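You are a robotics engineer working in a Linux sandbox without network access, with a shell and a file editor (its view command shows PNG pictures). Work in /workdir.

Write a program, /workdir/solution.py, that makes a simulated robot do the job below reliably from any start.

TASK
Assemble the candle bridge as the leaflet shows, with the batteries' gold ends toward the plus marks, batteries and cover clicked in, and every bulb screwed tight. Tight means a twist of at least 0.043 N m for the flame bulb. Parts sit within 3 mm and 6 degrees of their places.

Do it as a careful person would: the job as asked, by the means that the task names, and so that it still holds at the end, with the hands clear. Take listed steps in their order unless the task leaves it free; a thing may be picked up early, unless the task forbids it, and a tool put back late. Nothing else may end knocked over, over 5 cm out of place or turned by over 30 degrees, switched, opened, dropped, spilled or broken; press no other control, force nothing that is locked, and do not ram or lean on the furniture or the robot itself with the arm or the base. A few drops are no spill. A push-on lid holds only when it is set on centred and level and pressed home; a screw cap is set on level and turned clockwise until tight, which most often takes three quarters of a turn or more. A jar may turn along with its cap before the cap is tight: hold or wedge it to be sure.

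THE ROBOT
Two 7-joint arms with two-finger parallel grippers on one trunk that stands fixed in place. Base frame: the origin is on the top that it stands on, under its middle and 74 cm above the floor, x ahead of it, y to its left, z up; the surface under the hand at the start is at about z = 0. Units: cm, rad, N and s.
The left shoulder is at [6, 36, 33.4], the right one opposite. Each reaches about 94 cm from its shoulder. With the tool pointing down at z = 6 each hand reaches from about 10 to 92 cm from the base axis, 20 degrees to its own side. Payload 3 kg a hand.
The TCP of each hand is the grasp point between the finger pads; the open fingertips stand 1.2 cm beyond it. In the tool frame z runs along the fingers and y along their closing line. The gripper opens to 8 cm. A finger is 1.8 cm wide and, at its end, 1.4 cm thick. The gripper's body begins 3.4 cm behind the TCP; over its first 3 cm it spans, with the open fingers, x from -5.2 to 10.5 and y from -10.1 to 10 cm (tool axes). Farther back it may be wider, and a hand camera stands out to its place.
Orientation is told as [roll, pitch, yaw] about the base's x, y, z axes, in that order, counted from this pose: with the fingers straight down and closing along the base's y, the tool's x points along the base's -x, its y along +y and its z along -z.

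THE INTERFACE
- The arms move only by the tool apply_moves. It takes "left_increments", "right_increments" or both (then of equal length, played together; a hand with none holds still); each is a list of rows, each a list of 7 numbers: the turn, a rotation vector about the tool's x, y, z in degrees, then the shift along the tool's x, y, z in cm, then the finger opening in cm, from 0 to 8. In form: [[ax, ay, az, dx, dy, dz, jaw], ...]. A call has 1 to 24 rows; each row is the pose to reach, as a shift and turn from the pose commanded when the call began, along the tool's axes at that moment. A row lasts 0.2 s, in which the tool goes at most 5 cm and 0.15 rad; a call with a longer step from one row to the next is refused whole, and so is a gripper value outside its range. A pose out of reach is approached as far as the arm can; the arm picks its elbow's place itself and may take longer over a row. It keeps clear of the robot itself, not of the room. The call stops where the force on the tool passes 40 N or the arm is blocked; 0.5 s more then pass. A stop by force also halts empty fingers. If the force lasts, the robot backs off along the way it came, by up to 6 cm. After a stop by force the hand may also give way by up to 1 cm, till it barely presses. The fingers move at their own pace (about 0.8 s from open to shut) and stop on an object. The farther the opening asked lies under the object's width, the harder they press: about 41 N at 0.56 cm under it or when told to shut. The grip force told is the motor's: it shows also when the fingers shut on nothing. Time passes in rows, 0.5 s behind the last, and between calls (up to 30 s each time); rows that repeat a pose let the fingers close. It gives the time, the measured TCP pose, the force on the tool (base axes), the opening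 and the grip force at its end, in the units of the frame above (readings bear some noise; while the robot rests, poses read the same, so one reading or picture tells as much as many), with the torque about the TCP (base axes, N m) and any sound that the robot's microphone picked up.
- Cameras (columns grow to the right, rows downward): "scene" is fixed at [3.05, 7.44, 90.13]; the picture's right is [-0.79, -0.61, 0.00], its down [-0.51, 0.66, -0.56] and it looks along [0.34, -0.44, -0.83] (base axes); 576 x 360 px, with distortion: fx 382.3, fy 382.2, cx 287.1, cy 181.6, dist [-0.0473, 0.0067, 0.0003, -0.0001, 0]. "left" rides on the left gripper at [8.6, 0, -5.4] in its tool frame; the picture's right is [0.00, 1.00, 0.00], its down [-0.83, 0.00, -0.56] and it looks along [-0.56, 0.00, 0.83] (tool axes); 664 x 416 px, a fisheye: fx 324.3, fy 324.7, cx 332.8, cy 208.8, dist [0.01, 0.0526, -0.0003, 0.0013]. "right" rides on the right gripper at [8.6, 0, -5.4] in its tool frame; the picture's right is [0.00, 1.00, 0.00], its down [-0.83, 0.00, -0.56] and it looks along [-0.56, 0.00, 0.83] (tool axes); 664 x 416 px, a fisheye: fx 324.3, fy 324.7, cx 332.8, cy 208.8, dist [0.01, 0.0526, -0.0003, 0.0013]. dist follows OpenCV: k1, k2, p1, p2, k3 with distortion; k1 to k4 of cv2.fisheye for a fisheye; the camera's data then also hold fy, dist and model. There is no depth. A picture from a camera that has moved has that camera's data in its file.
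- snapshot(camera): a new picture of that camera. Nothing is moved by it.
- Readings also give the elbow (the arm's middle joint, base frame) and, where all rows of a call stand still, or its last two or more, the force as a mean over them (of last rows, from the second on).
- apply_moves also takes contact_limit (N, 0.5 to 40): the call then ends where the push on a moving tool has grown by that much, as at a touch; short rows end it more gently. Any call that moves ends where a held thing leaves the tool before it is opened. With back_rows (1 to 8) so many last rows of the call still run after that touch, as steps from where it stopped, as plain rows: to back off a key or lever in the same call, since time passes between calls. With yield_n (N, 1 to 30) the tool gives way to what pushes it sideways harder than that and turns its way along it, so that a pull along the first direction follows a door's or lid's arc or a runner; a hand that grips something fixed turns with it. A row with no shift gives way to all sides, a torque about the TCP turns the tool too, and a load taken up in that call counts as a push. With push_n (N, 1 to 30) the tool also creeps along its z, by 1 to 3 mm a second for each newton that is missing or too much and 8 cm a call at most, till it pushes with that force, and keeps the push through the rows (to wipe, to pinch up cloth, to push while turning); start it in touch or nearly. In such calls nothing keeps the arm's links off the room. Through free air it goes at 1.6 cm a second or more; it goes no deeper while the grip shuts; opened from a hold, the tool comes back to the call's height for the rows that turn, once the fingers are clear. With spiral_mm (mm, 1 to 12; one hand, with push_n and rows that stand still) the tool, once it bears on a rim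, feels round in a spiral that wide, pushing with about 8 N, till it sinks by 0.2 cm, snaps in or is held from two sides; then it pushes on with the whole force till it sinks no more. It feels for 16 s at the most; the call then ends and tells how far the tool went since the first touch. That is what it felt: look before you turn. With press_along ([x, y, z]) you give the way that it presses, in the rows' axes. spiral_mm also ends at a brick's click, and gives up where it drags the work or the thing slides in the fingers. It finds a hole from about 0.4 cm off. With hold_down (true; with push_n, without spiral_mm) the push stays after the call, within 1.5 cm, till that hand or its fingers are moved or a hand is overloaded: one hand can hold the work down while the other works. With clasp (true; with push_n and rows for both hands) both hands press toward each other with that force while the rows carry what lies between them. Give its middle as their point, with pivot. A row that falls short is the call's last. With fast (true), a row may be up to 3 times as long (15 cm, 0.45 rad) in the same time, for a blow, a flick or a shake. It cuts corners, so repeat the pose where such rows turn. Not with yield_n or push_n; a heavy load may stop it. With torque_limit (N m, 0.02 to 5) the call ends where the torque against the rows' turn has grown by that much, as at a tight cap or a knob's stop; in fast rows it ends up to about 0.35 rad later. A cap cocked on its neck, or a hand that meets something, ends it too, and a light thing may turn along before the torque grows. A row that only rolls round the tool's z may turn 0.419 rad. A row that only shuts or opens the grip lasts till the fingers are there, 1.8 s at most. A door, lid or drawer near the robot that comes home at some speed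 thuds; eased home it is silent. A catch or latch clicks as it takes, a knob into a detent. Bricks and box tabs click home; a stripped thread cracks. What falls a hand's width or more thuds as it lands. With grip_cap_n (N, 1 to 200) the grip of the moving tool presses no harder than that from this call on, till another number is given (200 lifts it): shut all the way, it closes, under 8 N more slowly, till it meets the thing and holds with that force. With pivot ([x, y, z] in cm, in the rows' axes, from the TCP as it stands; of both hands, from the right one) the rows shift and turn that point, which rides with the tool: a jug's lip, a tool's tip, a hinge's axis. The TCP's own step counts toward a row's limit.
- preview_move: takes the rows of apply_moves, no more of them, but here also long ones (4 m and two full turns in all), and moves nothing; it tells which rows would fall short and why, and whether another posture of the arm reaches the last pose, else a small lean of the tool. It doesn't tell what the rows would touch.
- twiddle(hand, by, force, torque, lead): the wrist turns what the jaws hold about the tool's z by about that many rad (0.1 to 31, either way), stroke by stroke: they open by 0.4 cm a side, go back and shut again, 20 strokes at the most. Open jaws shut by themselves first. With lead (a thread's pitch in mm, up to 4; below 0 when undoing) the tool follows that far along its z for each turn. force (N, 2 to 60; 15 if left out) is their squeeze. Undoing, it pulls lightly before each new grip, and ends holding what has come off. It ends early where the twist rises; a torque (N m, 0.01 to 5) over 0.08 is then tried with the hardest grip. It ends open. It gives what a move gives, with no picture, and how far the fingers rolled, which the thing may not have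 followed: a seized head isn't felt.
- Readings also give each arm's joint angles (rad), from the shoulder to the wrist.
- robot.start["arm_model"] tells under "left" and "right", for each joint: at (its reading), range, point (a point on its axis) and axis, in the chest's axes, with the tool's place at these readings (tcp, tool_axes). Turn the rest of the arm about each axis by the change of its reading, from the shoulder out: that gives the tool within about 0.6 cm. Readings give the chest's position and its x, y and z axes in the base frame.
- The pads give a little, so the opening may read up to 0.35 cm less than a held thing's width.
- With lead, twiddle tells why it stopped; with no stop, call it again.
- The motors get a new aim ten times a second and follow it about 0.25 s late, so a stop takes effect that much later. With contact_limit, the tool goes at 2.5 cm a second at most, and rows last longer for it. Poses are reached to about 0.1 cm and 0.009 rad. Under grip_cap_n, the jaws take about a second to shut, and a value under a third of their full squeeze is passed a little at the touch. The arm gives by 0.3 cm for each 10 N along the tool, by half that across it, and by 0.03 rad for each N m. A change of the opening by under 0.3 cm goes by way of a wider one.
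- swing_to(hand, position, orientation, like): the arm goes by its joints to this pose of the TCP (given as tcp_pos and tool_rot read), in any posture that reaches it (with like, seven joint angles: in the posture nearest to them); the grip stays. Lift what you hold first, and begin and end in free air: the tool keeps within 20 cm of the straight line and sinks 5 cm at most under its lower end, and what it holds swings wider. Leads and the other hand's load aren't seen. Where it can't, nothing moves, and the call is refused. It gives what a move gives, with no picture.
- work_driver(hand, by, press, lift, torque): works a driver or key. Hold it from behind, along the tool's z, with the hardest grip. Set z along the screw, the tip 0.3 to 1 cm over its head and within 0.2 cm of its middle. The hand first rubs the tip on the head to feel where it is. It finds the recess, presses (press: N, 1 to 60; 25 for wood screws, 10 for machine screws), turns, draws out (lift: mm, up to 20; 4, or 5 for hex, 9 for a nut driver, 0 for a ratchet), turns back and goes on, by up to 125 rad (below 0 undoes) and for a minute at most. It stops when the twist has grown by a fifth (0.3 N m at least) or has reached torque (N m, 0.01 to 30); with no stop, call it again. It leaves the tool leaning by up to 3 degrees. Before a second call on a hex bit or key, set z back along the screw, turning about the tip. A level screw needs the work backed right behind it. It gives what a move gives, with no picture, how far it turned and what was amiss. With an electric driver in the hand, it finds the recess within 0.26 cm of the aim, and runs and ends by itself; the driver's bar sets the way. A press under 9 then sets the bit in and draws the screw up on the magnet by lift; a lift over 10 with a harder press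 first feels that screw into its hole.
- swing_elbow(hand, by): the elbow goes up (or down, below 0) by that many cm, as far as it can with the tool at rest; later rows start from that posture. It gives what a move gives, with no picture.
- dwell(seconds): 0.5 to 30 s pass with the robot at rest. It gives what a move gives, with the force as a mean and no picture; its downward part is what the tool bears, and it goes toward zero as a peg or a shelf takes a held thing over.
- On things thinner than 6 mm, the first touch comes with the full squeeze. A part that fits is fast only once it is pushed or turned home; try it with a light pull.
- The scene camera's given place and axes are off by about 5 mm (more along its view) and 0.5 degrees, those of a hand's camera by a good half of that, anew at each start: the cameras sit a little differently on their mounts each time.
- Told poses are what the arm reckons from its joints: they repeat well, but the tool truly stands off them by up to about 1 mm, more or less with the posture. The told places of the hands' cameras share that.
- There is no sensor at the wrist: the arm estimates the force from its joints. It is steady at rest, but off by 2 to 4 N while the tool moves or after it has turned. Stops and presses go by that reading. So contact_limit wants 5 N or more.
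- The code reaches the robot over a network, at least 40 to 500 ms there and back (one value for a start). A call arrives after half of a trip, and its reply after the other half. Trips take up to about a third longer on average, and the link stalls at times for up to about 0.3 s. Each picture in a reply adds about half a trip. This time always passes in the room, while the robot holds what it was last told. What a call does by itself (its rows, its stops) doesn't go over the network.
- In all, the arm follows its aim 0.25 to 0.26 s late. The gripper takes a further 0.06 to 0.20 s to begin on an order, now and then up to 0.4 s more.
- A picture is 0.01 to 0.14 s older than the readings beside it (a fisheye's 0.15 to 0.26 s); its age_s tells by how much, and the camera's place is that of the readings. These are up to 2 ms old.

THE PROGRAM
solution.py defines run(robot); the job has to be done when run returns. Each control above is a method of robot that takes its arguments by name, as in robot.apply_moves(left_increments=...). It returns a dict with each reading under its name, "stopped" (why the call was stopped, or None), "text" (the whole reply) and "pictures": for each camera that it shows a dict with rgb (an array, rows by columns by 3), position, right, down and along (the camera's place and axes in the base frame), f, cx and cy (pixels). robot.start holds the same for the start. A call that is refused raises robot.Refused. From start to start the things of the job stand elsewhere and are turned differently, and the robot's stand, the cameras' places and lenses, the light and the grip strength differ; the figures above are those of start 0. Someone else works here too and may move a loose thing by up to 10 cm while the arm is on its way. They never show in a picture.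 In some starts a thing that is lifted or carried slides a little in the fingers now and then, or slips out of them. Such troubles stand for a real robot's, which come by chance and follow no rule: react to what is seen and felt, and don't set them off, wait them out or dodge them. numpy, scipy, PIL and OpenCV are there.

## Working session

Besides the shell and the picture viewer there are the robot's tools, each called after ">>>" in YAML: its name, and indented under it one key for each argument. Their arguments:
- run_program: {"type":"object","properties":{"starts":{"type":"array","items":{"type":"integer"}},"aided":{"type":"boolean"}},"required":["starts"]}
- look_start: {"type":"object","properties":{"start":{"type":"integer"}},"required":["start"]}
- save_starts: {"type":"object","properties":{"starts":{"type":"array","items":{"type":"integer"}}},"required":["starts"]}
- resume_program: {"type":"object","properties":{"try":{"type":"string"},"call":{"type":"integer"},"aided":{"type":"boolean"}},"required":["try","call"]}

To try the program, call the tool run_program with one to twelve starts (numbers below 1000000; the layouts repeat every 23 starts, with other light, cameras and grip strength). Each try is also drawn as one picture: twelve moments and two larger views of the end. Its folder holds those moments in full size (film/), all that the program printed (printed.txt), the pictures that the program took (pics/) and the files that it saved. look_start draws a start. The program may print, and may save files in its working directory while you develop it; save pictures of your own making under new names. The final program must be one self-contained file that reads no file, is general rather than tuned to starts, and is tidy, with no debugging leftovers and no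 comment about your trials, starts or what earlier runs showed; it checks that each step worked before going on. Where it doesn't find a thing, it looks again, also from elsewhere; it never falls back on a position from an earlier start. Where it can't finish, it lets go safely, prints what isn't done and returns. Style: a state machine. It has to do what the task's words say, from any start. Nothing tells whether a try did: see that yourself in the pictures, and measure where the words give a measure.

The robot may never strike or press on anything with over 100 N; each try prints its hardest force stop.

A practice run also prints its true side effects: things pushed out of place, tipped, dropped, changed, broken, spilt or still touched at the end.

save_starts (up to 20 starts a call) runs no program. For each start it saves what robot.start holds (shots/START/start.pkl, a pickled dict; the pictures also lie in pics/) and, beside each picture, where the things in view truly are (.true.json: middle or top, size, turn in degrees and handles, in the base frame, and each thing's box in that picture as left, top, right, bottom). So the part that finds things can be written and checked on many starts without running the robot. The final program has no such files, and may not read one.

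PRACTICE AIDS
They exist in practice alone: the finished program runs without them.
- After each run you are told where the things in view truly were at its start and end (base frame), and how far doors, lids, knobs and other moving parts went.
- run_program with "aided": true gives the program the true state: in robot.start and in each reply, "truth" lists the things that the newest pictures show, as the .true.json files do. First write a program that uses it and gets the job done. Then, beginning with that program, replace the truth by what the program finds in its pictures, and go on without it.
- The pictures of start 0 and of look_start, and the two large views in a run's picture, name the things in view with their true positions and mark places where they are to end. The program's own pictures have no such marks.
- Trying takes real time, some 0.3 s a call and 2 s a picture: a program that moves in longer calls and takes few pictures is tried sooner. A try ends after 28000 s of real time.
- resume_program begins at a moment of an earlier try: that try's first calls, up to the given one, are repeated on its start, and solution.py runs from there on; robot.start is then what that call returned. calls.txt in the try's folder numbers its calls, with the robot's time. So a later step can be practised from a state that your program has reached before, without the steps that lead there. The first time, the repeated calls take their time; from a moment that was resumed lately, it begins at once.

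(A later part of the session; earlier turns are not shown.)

>>> run_program:
  starts: [0,1,2,3,4,5,6,7,8,9,10,11]
  aided: true

```text
start 0: the program ran to its end; ended at 26 s after 18 calls; force stops 0; side effects: none; picture: runs/006_start0/film.png
truly, at the start (base frame, cm): candle bridge middle [32.7, -46.1, 7.4], turned -25.0 degrees; drip ring middle [22.4, -18.3, 0.6], turned -45.0 degrees; candle sleeve middle [17.8, -24.1, 2.9], turned -177.0 degrees; drip ring middle [58.8, -11.9, 0.6], turned -32.0 degrees; candle sleeve middle [26.5, -13.4, 1.0], turned -24.0 degrees; drip ring middle [32.1, -15.6, 0.6], turned 96.0 degrees; candle sleeve middle [41.8, -30.3, 2.9], turned 148.0 degrees; drip ring middle [42.7, -14.8, 0.6], turned 26.0 degrees; candle sleeve middle [65.1, -19.2, 1.0], turned -40.0 degrees; drip ring middle [68.4, -14.3, 0.6], turned 75.0 degrees; candle sleeve middle [49.0, -13.4, 1.0], turned -96.0 degrees; flame bulb middle [45.3, -61.9, 2.6], turned 53.0 degrees; flame bulb middle [27.0, -63.0, 2.6], turned 63.0 degrees; flame bulb middle [30.2, -89.0, 2.6], turned 119.0 degrees; flame bulb middle [50.8, -64.4, 2.6], turned 25.0 degrees; flame bulb middle [36.0, -78.6, 2.6], turned 0.0 degrees
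truly, at the end (base frame, cm): candle bridge middle [32.7, -46.1, 7.4], turned -25.0 degrees; drip ring middle [22.4, -18.3, 0.6], turned -45.0 degrees; candle sleeve middle [17.8, -24.1, 2.9], turned -177.0 degrees; drip ring middle [58.8, -11.9, 0.6], turned -32.0 degrees; candle sleeve middle [26.5, -13.4, 1.0], turned -24.0 degrees; drip ring middle [32.1, -15.6, 0.6], turned 96.0 degrees; candle sleeve middle [41.8, -30.3, 2.9], turned 148.0 degrees; drip ring middle [42.7, -14.8, 0.6], turned 26.0 degrees; candle sleeve middle [65.1, -19.2, 1.0], turned -40.0 degrees; drip ring middle [68.4, -14.3, 0.6], turned 75.0 degrees; candle sleeve middle [49.0, -13.4, 1.0], turned -96.0 degrees; flame bulb middle [45.3, -61.9, 2.6], turned 53.0 degrees; flame bulb middle [27.0, -63.0, 2.6], turned 63.0 degrees; flame bulb middle [30.2, -89.0, 2.6], turned 119.0 degrees; flame bulb middle [50.8, -64.4, 2.6], turned 25.0 degrees; flame bulb middle [36.0, -78.6, 2.6], turned 0.0 degrees

start 1: the program ran to its end; ended at 22 s after 18 calls; force stops 0; side effects: none; picture: runs/006_start1/film.png
truly, at the start (base frame, cm): candle bridge middle [35.3, -6.7, 7.4], turned 83.0 degrees; drip ring middle [16.7, 0.6, 0.6], turned -70.0 degrees; candle sleeve middle [27.5, 17.7, 2.9], turned -80.0 degrees; drip ring middle [46.0, 22.8, 0.6], turned -94.0 degrees; candle sleeve middle [52.9, 21.6, 2.9], turned 56.0 degrees; drip ring middle [16.7, 21.9, 0.6], turned -23.0 degrees; candle sleeve middle [51.2, -13.8, 2.9], turned 60.0 degrees; drip ring middle [16.4, 9.4, 0.6], turned 171.0 degrees; candle sleeve middle [17.9, 15.0, 1.0], turned -13.0 degrees; drip ring middle [48.3, 6.7, 0.6], turned -138.0 degrees; candle sleeve middle [42.3, 24.4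, 2.9], turned -154.0 degrees; flame bulb middle [48.3, -1.4, 2.6], turned 171.0 degrees; flame bulb middle [48.1, -21.8, 2.6], turned 170.0 degrees; flame bulb middle [18.3, -18.3, 2.6], turned -67.0 degrees; flame bulb middle [35.6, -38.4, 2.6], turned 106.0 degrees; battery middle [45.5, -49.5, 1.3], turned 18.0 degrees
truly, at the end (base frame, cm): candle bridge middle [35.3, -6.7, 7.4], turned 83.0 degrees; drip ring middle [16.7, 0.6, 0.6], turned -70.0 degrees; candle sleeve middle [27.5, 17.7, 2.9], turned -80.0 degrees; drip ring middle [46.0, 22.8, 0.6], turned -94.0 degrees; candle sleeve middle [52.9, 21.6, 2.9], turned 56.0 degrees; drip ring middle [16.7, 21.9, 0.6], turned -23.0 degrees; candle sleeve middle [51.2, -13.8, 2.9], turned 60.0 degrees; drip ring middle [16.4, 9.4, 0.6], turned 171.0 degrees; candle sleeve middle [17.9, 15.0, 1.0], turned -13.0 degrees; drip ring middle [48.3, 6.7, 0.6], turned -138.0 degrees; candle sleeve middle [42.3, 24.4, 2.9], turned -154.0 degrees; flame bulb middle [48.3, -1.4, 2.6], turned 171.0 degrees; flame bulb middle [48.1, -21.8, 2.6], turned 170.0 degrees; flame bulb middle [18.3, -18.3, 2.6], turned -67.0 degrees; flame bulb middle [7.4, -11.7, 2.6], turned -140.0 degrees; flame bulb middle [35.6, -38.4, 2.6], turned 106.0 degrees

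start 2: the program ran to its end; ended at 27 s after 18 calls; force stops 0; side effects: none; picture: runs/006_start2/film.png
truly, at the start (base frame, cm): candle bridge middle [32.3, 1.2, 7.4], turned -87.0 degrees; drip ring middle [22.6, 35.4, 0.6], turned -24.0 degrees; candle sleeve middle [62.5, 41.3, 1.0], turned 169.0 degrees; drip ring middle [61.2, 28.4, 0.6], turned -60.0 degrees; candle sleeve middle [53.8, 30.9, 2.9], turned -34.0 degrees; drip ring middle [61.4, 35.5, 0.6], turned -104.0 degrees; candle sleeve middle [30.4, 28.4, 2.9], turned -73.0 degrees; drip ring middle [46.8, 35.9, 0.6], turned -12.0 degrees; candle sleeve middle [49.9, 18.9, 2.9], turned -170.0 degrees; flame bulb middle [15.8, 2.4, 2.6], turned -84.0 degrees; flame bulb middle [18.8, -10.1, 2.6], turned 31.0 degrees; flame bulb middle [58.6, -23.4, 2.6], turned -112.0 degrees; flame bulb middle [45.5, -10.9, 2.6], turned -75.0 degrees; battery middle [56.7, -29.6, 1.3], turned -155.0 degrees; battery middle [49.7, 1.5, 1.3], turned -65.0 degrees; battery cover middle [28.0, -36.7, 1.6], turned -25.0 degrees
truly, at the end (base frame, cm): candle bridge middle [32.3, 1.2, 7.4], turned -87.0 degrees; drip ring middle [22.6, 35.4, 0.6], turned -24.0 degrees; candle sleeve middle [62.5, 41.3, 1.0], turned 169.0 degrees; drip ring middle [14.8, 12.6, 0.6], turned -33.0 degrees; candle sleeve middle [16.0, 7.3, 1.0], turned 5.0 degrees; drip ring middle [61.2, 28.4, 0.6], turned -60.0 degrees; candle sleeve middle [53.8, 30.9, 2.9], turned -34.0 degrees; drip ring middle [61.4, 35.5, 0.6], turned -104.0 degrees; candle sleeve middle [30.4, 28.4, 2.9], turned -73.0 degrees; drip ring middle [46.8, 35.9, 0.6], turned -12.0 degrees; candle sleeve middle [49.9, 18.9, 2.9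], turned -170.0 degrees; flame bulb middle [15.8, 2.4, 2.6], turned -84.0 degrees; flame bulb middle [13.0, -14.6, 2.6], turned 114.0 degrees; flame bulb middle [18.8, -10.1, 2.6], turned 31.0 degrees; flame bulb middle [58.6, -23.4, 2.6], turned -112.0 degrees; flame bulb middle [45.5, -10.9, 2.6], turned -75.0 degrees

start 3: the program ran to its end; ended at 22 s after 18 calls; force stops 0; side effects: none; picture: runs/006_start3/film.png
truly, at the start (base frame, cm): candle bridge middle [36.3, -9.2, 7.4], turned -86.0 degrees; drip ring middle [10.5, -6.0, 0.6], turned -92.0 degrees; candle sleeve middle [52.1, 16.4, 2.9], turned -77.0 degrees; drip ring middle [58.4, 27.2, 0.6], turned -38.0 degrees; candle sleeve middle [30.0, 25.3, 1.0], turned 36.0 degrees; drip ring middle [6.9, 10.8, 0.6], turned 177.0 degrees; candle sleeve middle [51.9, 23.1, 2.9], turned -168.0 degrees; drip ring middle [34.5, 21.0, 0.6], turned 73.0 degrees; candle sleeve middle [44.8, 25.9, 2.9], turned -60.0 degrees; drip ring middle [18.7, 30.4, 0.6], turned 119.0 degrees; candle sleeve middle [22.7, 23.1, 2.9], turned -113.0 degrees; flame bulb middle [22.5, -4.4, 2.6], turned -74.0 degrees; flame bulb middle [49.3, -15.9, 2.6], turned -127.0 degrees; flame bulb middle [48.5, -1.0, 2.6], turned 147.0 degrees; flame bulb middle [42.6, -46.8, 2.6], turned 91.0 degrees; flame bulb middle [7.7, -15.5, 2.6], turned -91.0 degrees
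truly, at the end (base frame, cm): candle bridge middle [36.3, -9.2, 7.4], turned -86.0 degrees; drip ring middle [10.5, -6.0, 0.6], turned -92.0 degrees; candle sleeve middle [52.1, 16.4, 2.9], turned -77.0 degrees; drip ring middle [58.4, 27.2, 0.6], turned -38.0 degrees; candle sleeve middle [30.0, 25.3, 1.0], turned 36.0 degrees; drip ring middle [6.9, 10.8, 0.6], turned 177.0 degrees; candle sleeve middle [51.9, 23.1, 2.9], turned -168.0 degrees; drip ring middle [34.5, 21.0, 0.6], turned 73.0 degrees; candle sleeve middle [44.8, 25.9, 2.9], turned -60.0 degrees; drip ring middle [18.7, 30.4, 0.6], turned 119.0 degrees; candle sleeve middle [22.7, 23.1, 2.9], turned -113.0 degrees; flame bulb middle [22.5, -4.4, 2.6], turned -74.0 degrees; flame bulb middle [49.3, -15.9, 2.6], turned -127.0 degrees; flame bulb middle [48.5, -1.0, 2.6], turned 147.0 degrees; flame bulb middle [42.6, -46.8, 2.6], turned 91.0 degrees; flame bulb middle [7.7, -15.5, 2.6], turned -91.0 degrees

start 4: the program ran to its end; ended at 25 s after 18 calls; force stops 0; side effects: none; picture: runs/006_start4/film.png
truly, at the start (base frame, cm): candle bridge middle [33.3, 1.5, 7.4], turned -90.0 degrees; drip ring middle [26.5, 34.7, 0.6], turned -70.0 degrees; candle sleeve middle [34.0, 37.6, 2.9], turned 63.0 degrees; drip ring middle [46.9, 9.5, 0.6], turned 98.0 degrees; candle sleeve middle [14.4, 20.7, 2.9], turned -151.0 degrees; drip ring middle [57.6, 42.2, 0.6], turned -28.0 degrees; candle sleeve middle [25.6, 35.3, 4.0], turned 132.0 degrees; drip ring middle [8.8, 23.1, 0.6], turned -104.0 degrees; candle sleeve middle [23.1, 0.1, 2.9], turned -77.0 degrees; drip ring middle [49.0, 31.3, 0.6], turned 39.0 degrees; candle sleeve middle [47.2, 5.8, 2.9],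 turned -157.0 degrees; flame bulb middle [43.7, -1.0, 2.6], turned -105.0 degrees; flame bulb middle [27.1, -35.7, 2.6], turned 21.0 degrees; flame bulb middle [35.8, -32.6, 2.6], turned 144.0 degrees; flame bulb middle [28.4, -26.1, 2.6], turned 102.0 degrees; flame bulb middle [50.0, -8.6, 2.6], turned 130.0 degrees
truly, at the end (base frame, cm): candle bridge middle [33.3, 1.5, 7.4], turned -90.0 degrees; drip ring middle [26.5, 34.7, 0.6], turned -70.0 degrees; candle sleeve middle [34.0, 37.6, 2.9], turned 63.0 degrees; drip ring middle [46.9, 9.5, 0.6], turned 98.0 degrees; candle sleeve middle [14.4, 20.7, 2.9], turned -151.0 degrees; drip ring middle [57.6, 42.2, 0.6], turned -28.0 degrees; candle sleeve middle [25.6, 35.3, 4.0], turned 132.0 degrees; drip ring middle [8.8, 23.1, 0.6], turned -104.0 degrees; candle sleeve middle [23.1, 0.1, 2.9], turned -77.0 degrees; drip ring middle [49.0, 31.3, 0.6], turned 39.0 degrees; candle sleeve middle [47.2, 5.8, 2.9], turned -157.0 degrees; flame bulb middle [43.7, -1.0, 2.6], turned -105.0 degrees; flame bulb middle [27.1, -35.7, 2.6], turned 21.0 degrees; flame bulb middle [35.8, -32.6, 2.6], turned 144.0 degrees; flame bulb middle [28.4, -26.1, 2.6], turned 102.0 degrees; flame bulb middle [50.0, -8.6, 2.6], turned 130.0 degrees

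start 5: the program ran to its end; ended at 27 s after 18 calls; force stops 0; side effects: none; picture: runs/006_start5/film.png
truly, at the start (base frame, cm): candle bridge middle [28.6, -39.2, 7.4], turned -91.0 degrees; drip ring middle [23.7, -9.4, 0.6], turned -22.0 degrees; candle sleeve middle [42.9, -23.3, 2.9], turned 168.0 degrees; drip ring middle [16.6, -13.9, 0.6], turned 66.0 degrees; candle sleeve middle [21.7, -0.9, 2.9], turned -129.0 degrees; drip ring middle [65.8, -11.0, 0.6], turned -88.0 degrees; candle sleeve middle [18.8, -45.0, 2.9], turned -118.0 degrees; drip ring middle [31.3, -4.7, 0.6], turned 59.0 degrees; candle sleeve middle [54.5, -13.3, 2.9], turned -105.0 degrees; drip ring middle [49.6, -25.3, 0.6], turned 50.0 degrees; candle sleeve middle [48.9, -47.5, 2.9], turned 81.0 degrees; flame bulb middle [3.5, -49.4, 2.6], turned 19.0 degrees; flame bulb middle [15.8, -73.9, 2.6], turned -73.0 degrees; flame bulb middle [42.6, -30.4, 2.6], turned -104.0 degrees; flame bulb middle [39.0, -51.8, 2.6], turned 153.0 degrees; flame bulb middle [44.6, -39.8, 2.6], turned -29.0 degrees
truly, at the end (base frame, cm): candle bridge middle [28.6, -39.2, 7.4], turned -91.0 degrees; drip ring middle [23.7, -9.4, 0.6], turned -22.0 degrees; candle sleeve middle [42.9, -23.3, 2.9], turned 168.0 degrees; drip ring middle [16.6, -13.9, 0.6], turned 66.0 degrees; candle sleeve middle [21.7, -0.9, 2.9], turned -129.0 degrees; drip ring middle [65.8, -11.0, 0.6], turned -88.0 degrees; candle sleeve middle [18.8, -45.0, 2.9], turned -118.0 degrees; drip ring middle [31.3, -4.7, 0.6], turned 59.0 degrees; candle sleeve middle [54.5, -13.3, 2.9], turned -105.0 degrees; drip ring middle [49.6, -25.3, 0.6], turned 50.0 degrees; candle sleeve middle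 [48.9, -47.5, 2.9], turned 81.0 degrees; flame bulb middle [3.5, -49.4, 2.6], turned 19.0 degrees; flame bulb middle [15.8, -73.9, 2.6], turned -73.0 degrees; flame bulb middle [42.6, -30.4, 2.6], turned -104.0 degrees; flame bulb middle [39.0, -51.8, 2.6], turned 153.0 degrees; flame bulb middle [44.6, -39.8, 2.6], turned -29.0 degrees

start 6: the program ran to its end; ended at 25 s after 18 calls; force stops 0; side effects: none; picture: runs/006_start6/film.png
truly, at the start (base frame, cm): candle bridge middle [12.8, -15.8, 7.4], turned 7.0 degrees; drip ring middle [5.8, 18.4, 0.6], turned 123.0 degrees; candle sleeve middle [43.6, 1.9, 2.9], turned 179.0 degrees; drip ring middle [34.7, 20.2, 0.6], turned 3.0 degrees; candle sleeve middle [17.9, 24.1, 2.9], turned 156.0 degrees; drip ring middle [51.6, 20.7, 0.6], turned 105.0 degrees; candle sleeve middle [18.5, -0.1, 2.9], turned -63.0 degrees; drip ring middle [30.2, 7.4, 0.6], turned 10.0 degrees; candle sleeve middle [31.0, 1.0, 2.9], turned 17.0 degrees; drip ring middle [43.9, 23.6, 0.6], turned 163.0 degrees; candle sleeve middle [11.0, 12.4, 2.9], turned -85.0 degrees; flame bulb middle [43.4, -7.5, 2.6], turned 122.0 degrees; flame bulb middle [38.8, -15.8, 2.6], turned 102.0 degrees; flame bulb middle [13.8, -2.2, 2.6], turned 157.0 degrees; flame bulb middle [40.5, -48.8, 2.6], turned -71.0 degrees; flame bulb middle [37.0, -7.4, 2.6], turned -138.0 degrees
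truly, at the end (base frame, cm): candle bridge middle [12.8, -15.8, 7.4], turned 7.0 degrees; drip ring middle [5.8, 18.4, 0.6], turned 123.0 degrees; candle sleeve middle [43.6, 1.9, 2.9], turned 179.0 degrees; drip ring middle [34.7, 20.2, 0.6], turned 3.0 degrees; candle sleeve middle [17.9, 24.1, 2.9], turned 156.0 degrees; drip ring middle [51.6, 20.7, 0.6], turned 105.0 degrees; candle sleeve middle [18.5, -0.1, 2.9], turned -63.0 degrees; drip ring middle [30.2, 7.4, 0.6], turned 10.0 degrees; candle sleeve middle [31.0, 1.0, 2.9], turned 17.0 degrees; drip ring middle [43.9, 23.6, 0.6], turned 163.0 degrees; candle sleeve middle [11.0, 12.4, 2.9], turned -85.0 degrees; flame bulb middle [43.4, -7.5, 2.6], turned 122.0 degrees; flame bulb middle [38.8, -15.8, 2.6], turned 102.0 degrees; flame bulb middle [13.8, -2.2, 2.6], turned 157.0 degrees; flame bulb middle [40.5, -48.8, 2.6], turned -71.0 degrees; flame bulb middle [37.0, -7.4, 2.6], turned -138.0 degrees

start 7: the program ran to its end; ended at 23 s after 18 calls; force stops 0; side effects: none; picture: runs/006_start7/film.png
truly, at the start (base frame, cm): candle bridge middle [23.3, -1.0, 7.4], turned 28.0 degrees; drip ring middle [15.9, 17.1, 0.6], turned -146.0 degrees; candle sleeve middle [23.5, 27.6, 2.9], turned -147.0 degrees; drip ring middle [29.1, 38.8, 0.6], turned 71.0 degrees; candle sleeve middle [42.8, 32.9, 2.9], turned -68.0 degrees; drip ring middle [51.7, 31.4, 0.6], turned 110.0 degrees; candle sleeve middle [49.3, 11.9, 2.9], turned 37.0 degrees; drip ring middle [63.5, 28.0, 0.6], turned -29.0 degrees; candle sleeve middle [11.4, 10.6, 1.0], turned -81.0 degrees; drip ring middle [36.2, 33.6, 0.6], turned 170.0 degrees; candle sleeve middle [43.7, 17.0, 2.9], turned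 134.0 degrees; flame bulb middle [7.6, -17.5, 2.6], turned 85.0 degrees; flame bulb middle [47.5, -3.2, 2.6], turned 135.0 degrees; flame bulb middle [45.6, -12.1, 2.6], turned 9.0 degrees; flame bulb middle [36.9, -32.9, 2.6], turned 128.0 degrees; flame bulb middle [44.4, 9.9, 2.6], turned -50.0 degrees
truly, at the end (base frame, cm): candle bridge middle [23.3, -1.0, 7.4], turned 28.0 degrees; drip ring middle [15.9, 17.1, 0.6], turned -146.0 degrees; candle sleeve middle [23.5, 27.6, 2.9], turned -147.0 degrees; drip ring middle [29.1, 38.8, 0.6], turned 71.0 degrees; candle sleeve middle [42.8, 32.9, 2.9], turned -68.0 degrees; drip ring middle [51.7, 31.4, 0.6], turned 110.0 degrees; candle sleeve middle [49.3, 11.9, 2.9], turned 37.0 degrees; drip ring middle [63.5, 28.0, 0.6], turned -29.0 degrees; candle sleeve middle [11.4, 10.6, 1.0], turned -81.0 degrees; drip ring middle [36.2, 33.6, 0.6], turned 170.0 degrees; candle sleeve middle [43.7, 17.0, 2.9], turned 134.0 degrees; flame bulb middle [7.6, -17.5, 2.6], turned 85.0 degrees; flame bulb middle [47.5, -3.2, 2.6], turned 135.0 degrees; flame bulb middle [45.6, -12.1, 2.6], turned 9.0 degrees; flame bulb middle [36.9, -32.9, 2.6], turned 128.0 degrees; flame bulb middle [44.4, 9.9, 2.6], turned -50.0 degrees

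start 8: the program ran to its end; ended at 22 s after 18 calls; force stops 0; side effects: none; picture: runs/006_start8/film.png
truly, at the start (base frame, cm): candle bridge middle [22.1, -19.7, 7.4], turned -5.0 degrees; drip ring middle [24.3, 16.8, 0.6], turned 14.0 degrees; candle sleeve middle [16.9, 3.7, 2.9], turned -108.0 degrees; drip ring middle [56.6, 10.5, 0.6], turned 53.0 degrees; candle sleeve middle [50.7, -14.0, 2.9], turned -51.0 degrees; drip ring middle [28.1, -3.0, 0.6], turned 110.0 degrees; candle sleeve middle [50.8, -24.7, 2.9], turned -16.0 degrees; drip ring middle [54.8, 18.5, 0.6], turned 94.0 degrees; candle sleeve middle [57.5, 13.8, 2.9], turned -52.0 degrees; drip ring middle [40.5, -4.4, 0.6], turned -174.0 degrees; candle sleeve middle [60.1, 7.0, 1.0], turned 48.0 degrees; flame bulb middle [58.1, -51.0, 2.6], turned 143.0 degrees; flame bulb middle [55.7, -46.5, 2.6], turned -64.0 degrees; flame bulb middle [38.9, -32.9, 2.6], turned 175.0 degrees; flame bulb middle [47.7, -56.6, 2.6], turned 165.0 degrees; flame bulb middle [45.0, -16.8, 2.6], turned -23.0 degrees
truly, at the end (base frame, cm): candle bridge middle [22.1, -19.7, 7.4], turned -5.0 degrees; drip ring middle [24.3, 16.8, 0.6], turned 14.0 degrees; candle sleeve middle [16.9, 3.7, 2.9], turned -108.0 degrees; drip ring middle [56.6, 10.5, 0.6], turned 53.0 degrees; candle sleeve middle [50.7, -14.0, 2.9], turned -51.0 degrees; drip ring middle [28.1, -3.0, 0.6], turned 110.0 degrees; candle sleeve middle [50.8, -24.7, 2.9], turned -16.0 degrees; drip ring middle [54.8, 18.5, 0.6], turned 94.0 degrees; candle sleeve middle [57.5, 13.8, 2.9], turned -52.0 degrees; drip ring middle [40.5, -4.4, 0.6], turned -174.0 degrees; candle sleeve middle [60.1, 7.0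, 1.0], turned 48.0 degrees; flame bulb middle [58.1, -51.0, 2.6], turned 143.0 degrees; flame bulb middle [55.7, -46.5, 2.6], turned -64.0 degrees; flame bulb middle [38.9, -32.9, 2.6], turned 175.0 degrees; flame bulb middle [47.7, -56.6, 2.6], turned 165.0 degrees; flame bulb middle [45.0, -16.8, 2.6], turned -23.0 degrees

start 9: the program ran to its end; ended at 28 s after 18 calls; force stops 0; side effects: none; picture: runs/006_start9/film.png
truly, at the start (base frame, cm): candle bridge middle [33.1, -10.1, 7.4], turned 92.0 degrees; drip ring middle [49.7, 24.2, 0.6], turned -106.0 degrees; candle sleeve middle [49.6, 3.3, 2.9], turned 95.0 degrees; drip ring middle [21.4, -16.6, 0.6], turned 157.0 degrees; candle sleeve middle [44.1, 10.2, 1.0], turned -177.0 degrees; drip ring middle [15.0, 15.2, 0.6], turned 27.0 degrees; candle sleeve middle [56.0, 26.4, 2.9], turned 160.0 degrees; drip ring middle [31.3, 25.8, 0.6], turned -112.0 degrees; candle sleeve middle [21.9, 6.8, 2.9], turned 73.0 degrees; drip ring middle [48.2, 7.1, 0.6], turned -163.0 degrees; candle sleeve middle [30.3, 29.9, 2.9], turned 28.0 degrees; flame bulb middle [28.4, 9.9, 2.6], turned -56.0 degrees; flame bulb middle [45.7, -12.9, 2.6], turned 7.0 degrees; flame bulb middle [44.4, -22.4, 2.6], turned -142.0 degrees; flame bulb middle [53.8, -35.1, 2.6], turned 163.0 degrees; flame bulb middle [42.8, -47.1, 2.6], turned -64.0 degrees
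truly, at the end (base frame, cm): candle bridge middle [33.1, -10.1, 7.4], turned 92.0 degrees; drip ring middle [49.7, 24.2, 0.6], turned -106.0 degrees; candle sleeve middle [49.6, 3.3, 2.9], turned 95.0 degrees; drip ring middle [21.4, -16.6, 0.6], turned 157.0 degrees; candle sleeve middle [44.1, 10.2, 1.0], turned -177.0 degrees; drip ring middle [15.0, 15.2, 0.6], turned 27.0 degrees; candle sleeve middle [56.0, 26.4, 2.9], turned 160.0 degrees; drip ring middle [31.3, 25.8, 0.6], turned -112.0 degrees; candle sleeve middle [21.9, 6.8, 2.9], turned 73.0 degrees; drip ring middle [48.2, 7.1, 0.6], turned -163.0 degrees; candle sleeve middle [30.3, 29.9, 2.9], turned 28.0 degrees; flame bulb middle [28.4, 9.9, 2.6], turned -56.0 degrees; flame bulb middle [45.7, -12.9, 2.6], turned 7.0 degrees; flame bulb middle [44.4, -22.4, 2.6], turned -142.0 degrees; flame bulb middle [53.8, -35.1, 2.6], turned 163.0 degrees; flame bulb middle [42.8, -47.1, 2.6], turned -64.0 degrees

start 10: the program ran to its end; ended at 26 s after 18 calls; force stops 0; side effects: none; picture: runs/006_start10/film.png
truly, at the start (base frame, cm): candle bridge middle [33.1, -9.9, 7.4], turned -89.0 degrees; drip ring middle [46.0, 4.1, 0.6], turned -46.0 degrees; candle sleeve middle [34.4, 12.4, 4.1], turned -43.0 degrees; drip ring middle [21.4, 27.8, 0.6], turned -59.0 degrees; candle sleeve middle [60.8, 23.9, 2.9], turned -118.0 degrees; drip ring middle [58.2, 19.9, 0.6], turned 70.0 degrees; drip ring middle [46.0, -18.1, 0.6], turned -9.0 degrees; candle sleeve middle [49.3, 5.7, 2.9], turned -31.0 degrees; drip ring middle [58.3, 27.9, 0.6], turned 159.0 degrees; candle sleeve middle [51.5, 18.4, 2.9], turned 23.0 degrees; flame bulb middle [21.6, -18.2, 2.6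], turned 22.0 degrees; flame bulb middle [48.2, -5.0, 2.6], turned 6.0 degrees; flame bulb middle [47.3, -13.0, 2.6], turned 9.0 degrees; flame bulb middle [43.4, -6.8, 2.6], turned -109.0 degrees; battery middle [62.9, -33.5, 1.3], turned -172.0 degrees; battery middle [61.0, -40.9, 1.3], turned -141.0 degrees
truly, at the end (base frame, cm): candle bridge middle [33.1, -9.9, 7.4], turned -89.0 degrees; drip ring middle [46.0, 4.1, 0.6], turned -46.0 degrees; candle sleeve middle [34.4, 12.4, 4.1], turned -43.0 degrees; drip ring middle [21.4, 27.8, 0.6], turned -59.0 degrees; candle sleeve middle [60.8, 23.9, 2.9], turned -118.0 degrees; drip ring middle [58.2, 19.9, 0.6], turned 70.0 degrees; candle sleeve middle [19.6, 10.2, 2.9], turned -71.0 degrees; drip ring middle [46.0, -18.1, 0.6], turned -9.0 degrees; candle sleeve middle [49.3, 5.7, 2.9], turned -31.0 degrees; drip ring middle [58.3, 27.9, 0.6], turned 159.0 degrees; candle sleeve middle [51.5, 18.4, 2.9], turned 23.0 degrees; flame bulb middle [21.6, -18.2, 2.6], turned 22.0 degrees; flame bulb middle [11.2, -15.2, 2.6], turned 144.0 degrees; flame bulb middle [48.2, -5.0, 2.6], turned 6.0 degrees; flame bulb middle [47.3, -13.0, 2.6], turned 9.0 degrees; flame bulb middle [43.4, -6.8, 2.6], turned -109.0 degrees

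start 11: the program ran to its end; ended at 23 s after 18 calls; force stops 0; side effects: none; picture: runs/006_start11/film.png
truly, at the start (base frame, cm): candle bridge middle [33.8, 3.2, 7.4], turned -88.0 degrees; candle sleeve middle [24.7, 39.1, 2.9], turned -160.0 degrees; drip ring middle [17.4, 19.6, 0.6], turned -63.0 degrees; candle sleeve middle [34.3, 39.1, 2.9], turned -108.0 degrees; drip ring middle [41.7, 35.6, 0.6], turned -165.0 degrees; candle sleeve middle [61.1, 30.2, 2.9], turned 101.0 degrees; drip ring middle [63.4, 28.1, 0.6], turned -30.0 degrees; candle sleeve middle [54.4, 40.5, 2.9], turned -59.0 degrees; drip ring middle [33.1, 32.1, 0.6], turned 40.0 degrees; candle sleeve middle [49.7, 31.2, 2.9], turned -111.0 degrees; flame bulb middle [50.2, -11.2, 2.6], turned 151.0 degrees; flame bulb middle [29.4, -27.3, 1.0], turned -175.0 degrees; flame bulb middle [19.7, -36.5, 2.6], turned 78.0 degrees; flame bulb middle [49.7, 8.0, 2.6], turned -114.0 degrees; flame bulb middle [49.2, -4.9, 2.6], turned 48.0 degrees; battery middle [26.6, -31.4, 1.3], turned -137.0 degrees
truly, at the end (base frame, cm): candle bridge middle [33.8, 3.2, 7.4], turned -88.0 degrees; drip ring middle [9.5, 18.5, 0.6], turned -58.0 degrees; candle sleeve middle [24.7, 39.1, 2.9], turned -160.0 degrees; drip ring middle [17.4, 19.6, 0.6], turned -63.0 degrees; candle sleeve middle [34.3, 39.1, 2.9], turned -108.0 degrees; drip ring middle [41.7, 35.6, 0.6], turned -165.0 degrees; candle sleeve middle [61.1, 30.2, 2.9], turned 101.0 degrees; drip ring middle [63.4, 28.1, 0.6], turned -30.0 degrees; candle sleeve middle [54.4, 40.5, 2.9], turned -59.0 degrees; drip ring middle [33.1, 32.1, 0.6], turned 40.0 degrees; candle sleeve middle [49.7, 31.2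, 2.9], turned -111.0 degrees; flame bulb middle [50.2, -11.2, 2.6], turned 151.0 degrees; flame bulb middle [29.4, -27.3, 1.0], turned -175.0 degrees; flame bulb middle [19.7, -36.5, 2.6], turned 78.0 degrees; flame bulb middle [49.7, 8.0, 2.6], turned -114.0 degrees; flame bulb middle [49.2, -4.9, 2.6], turned 48.0 degrees
```

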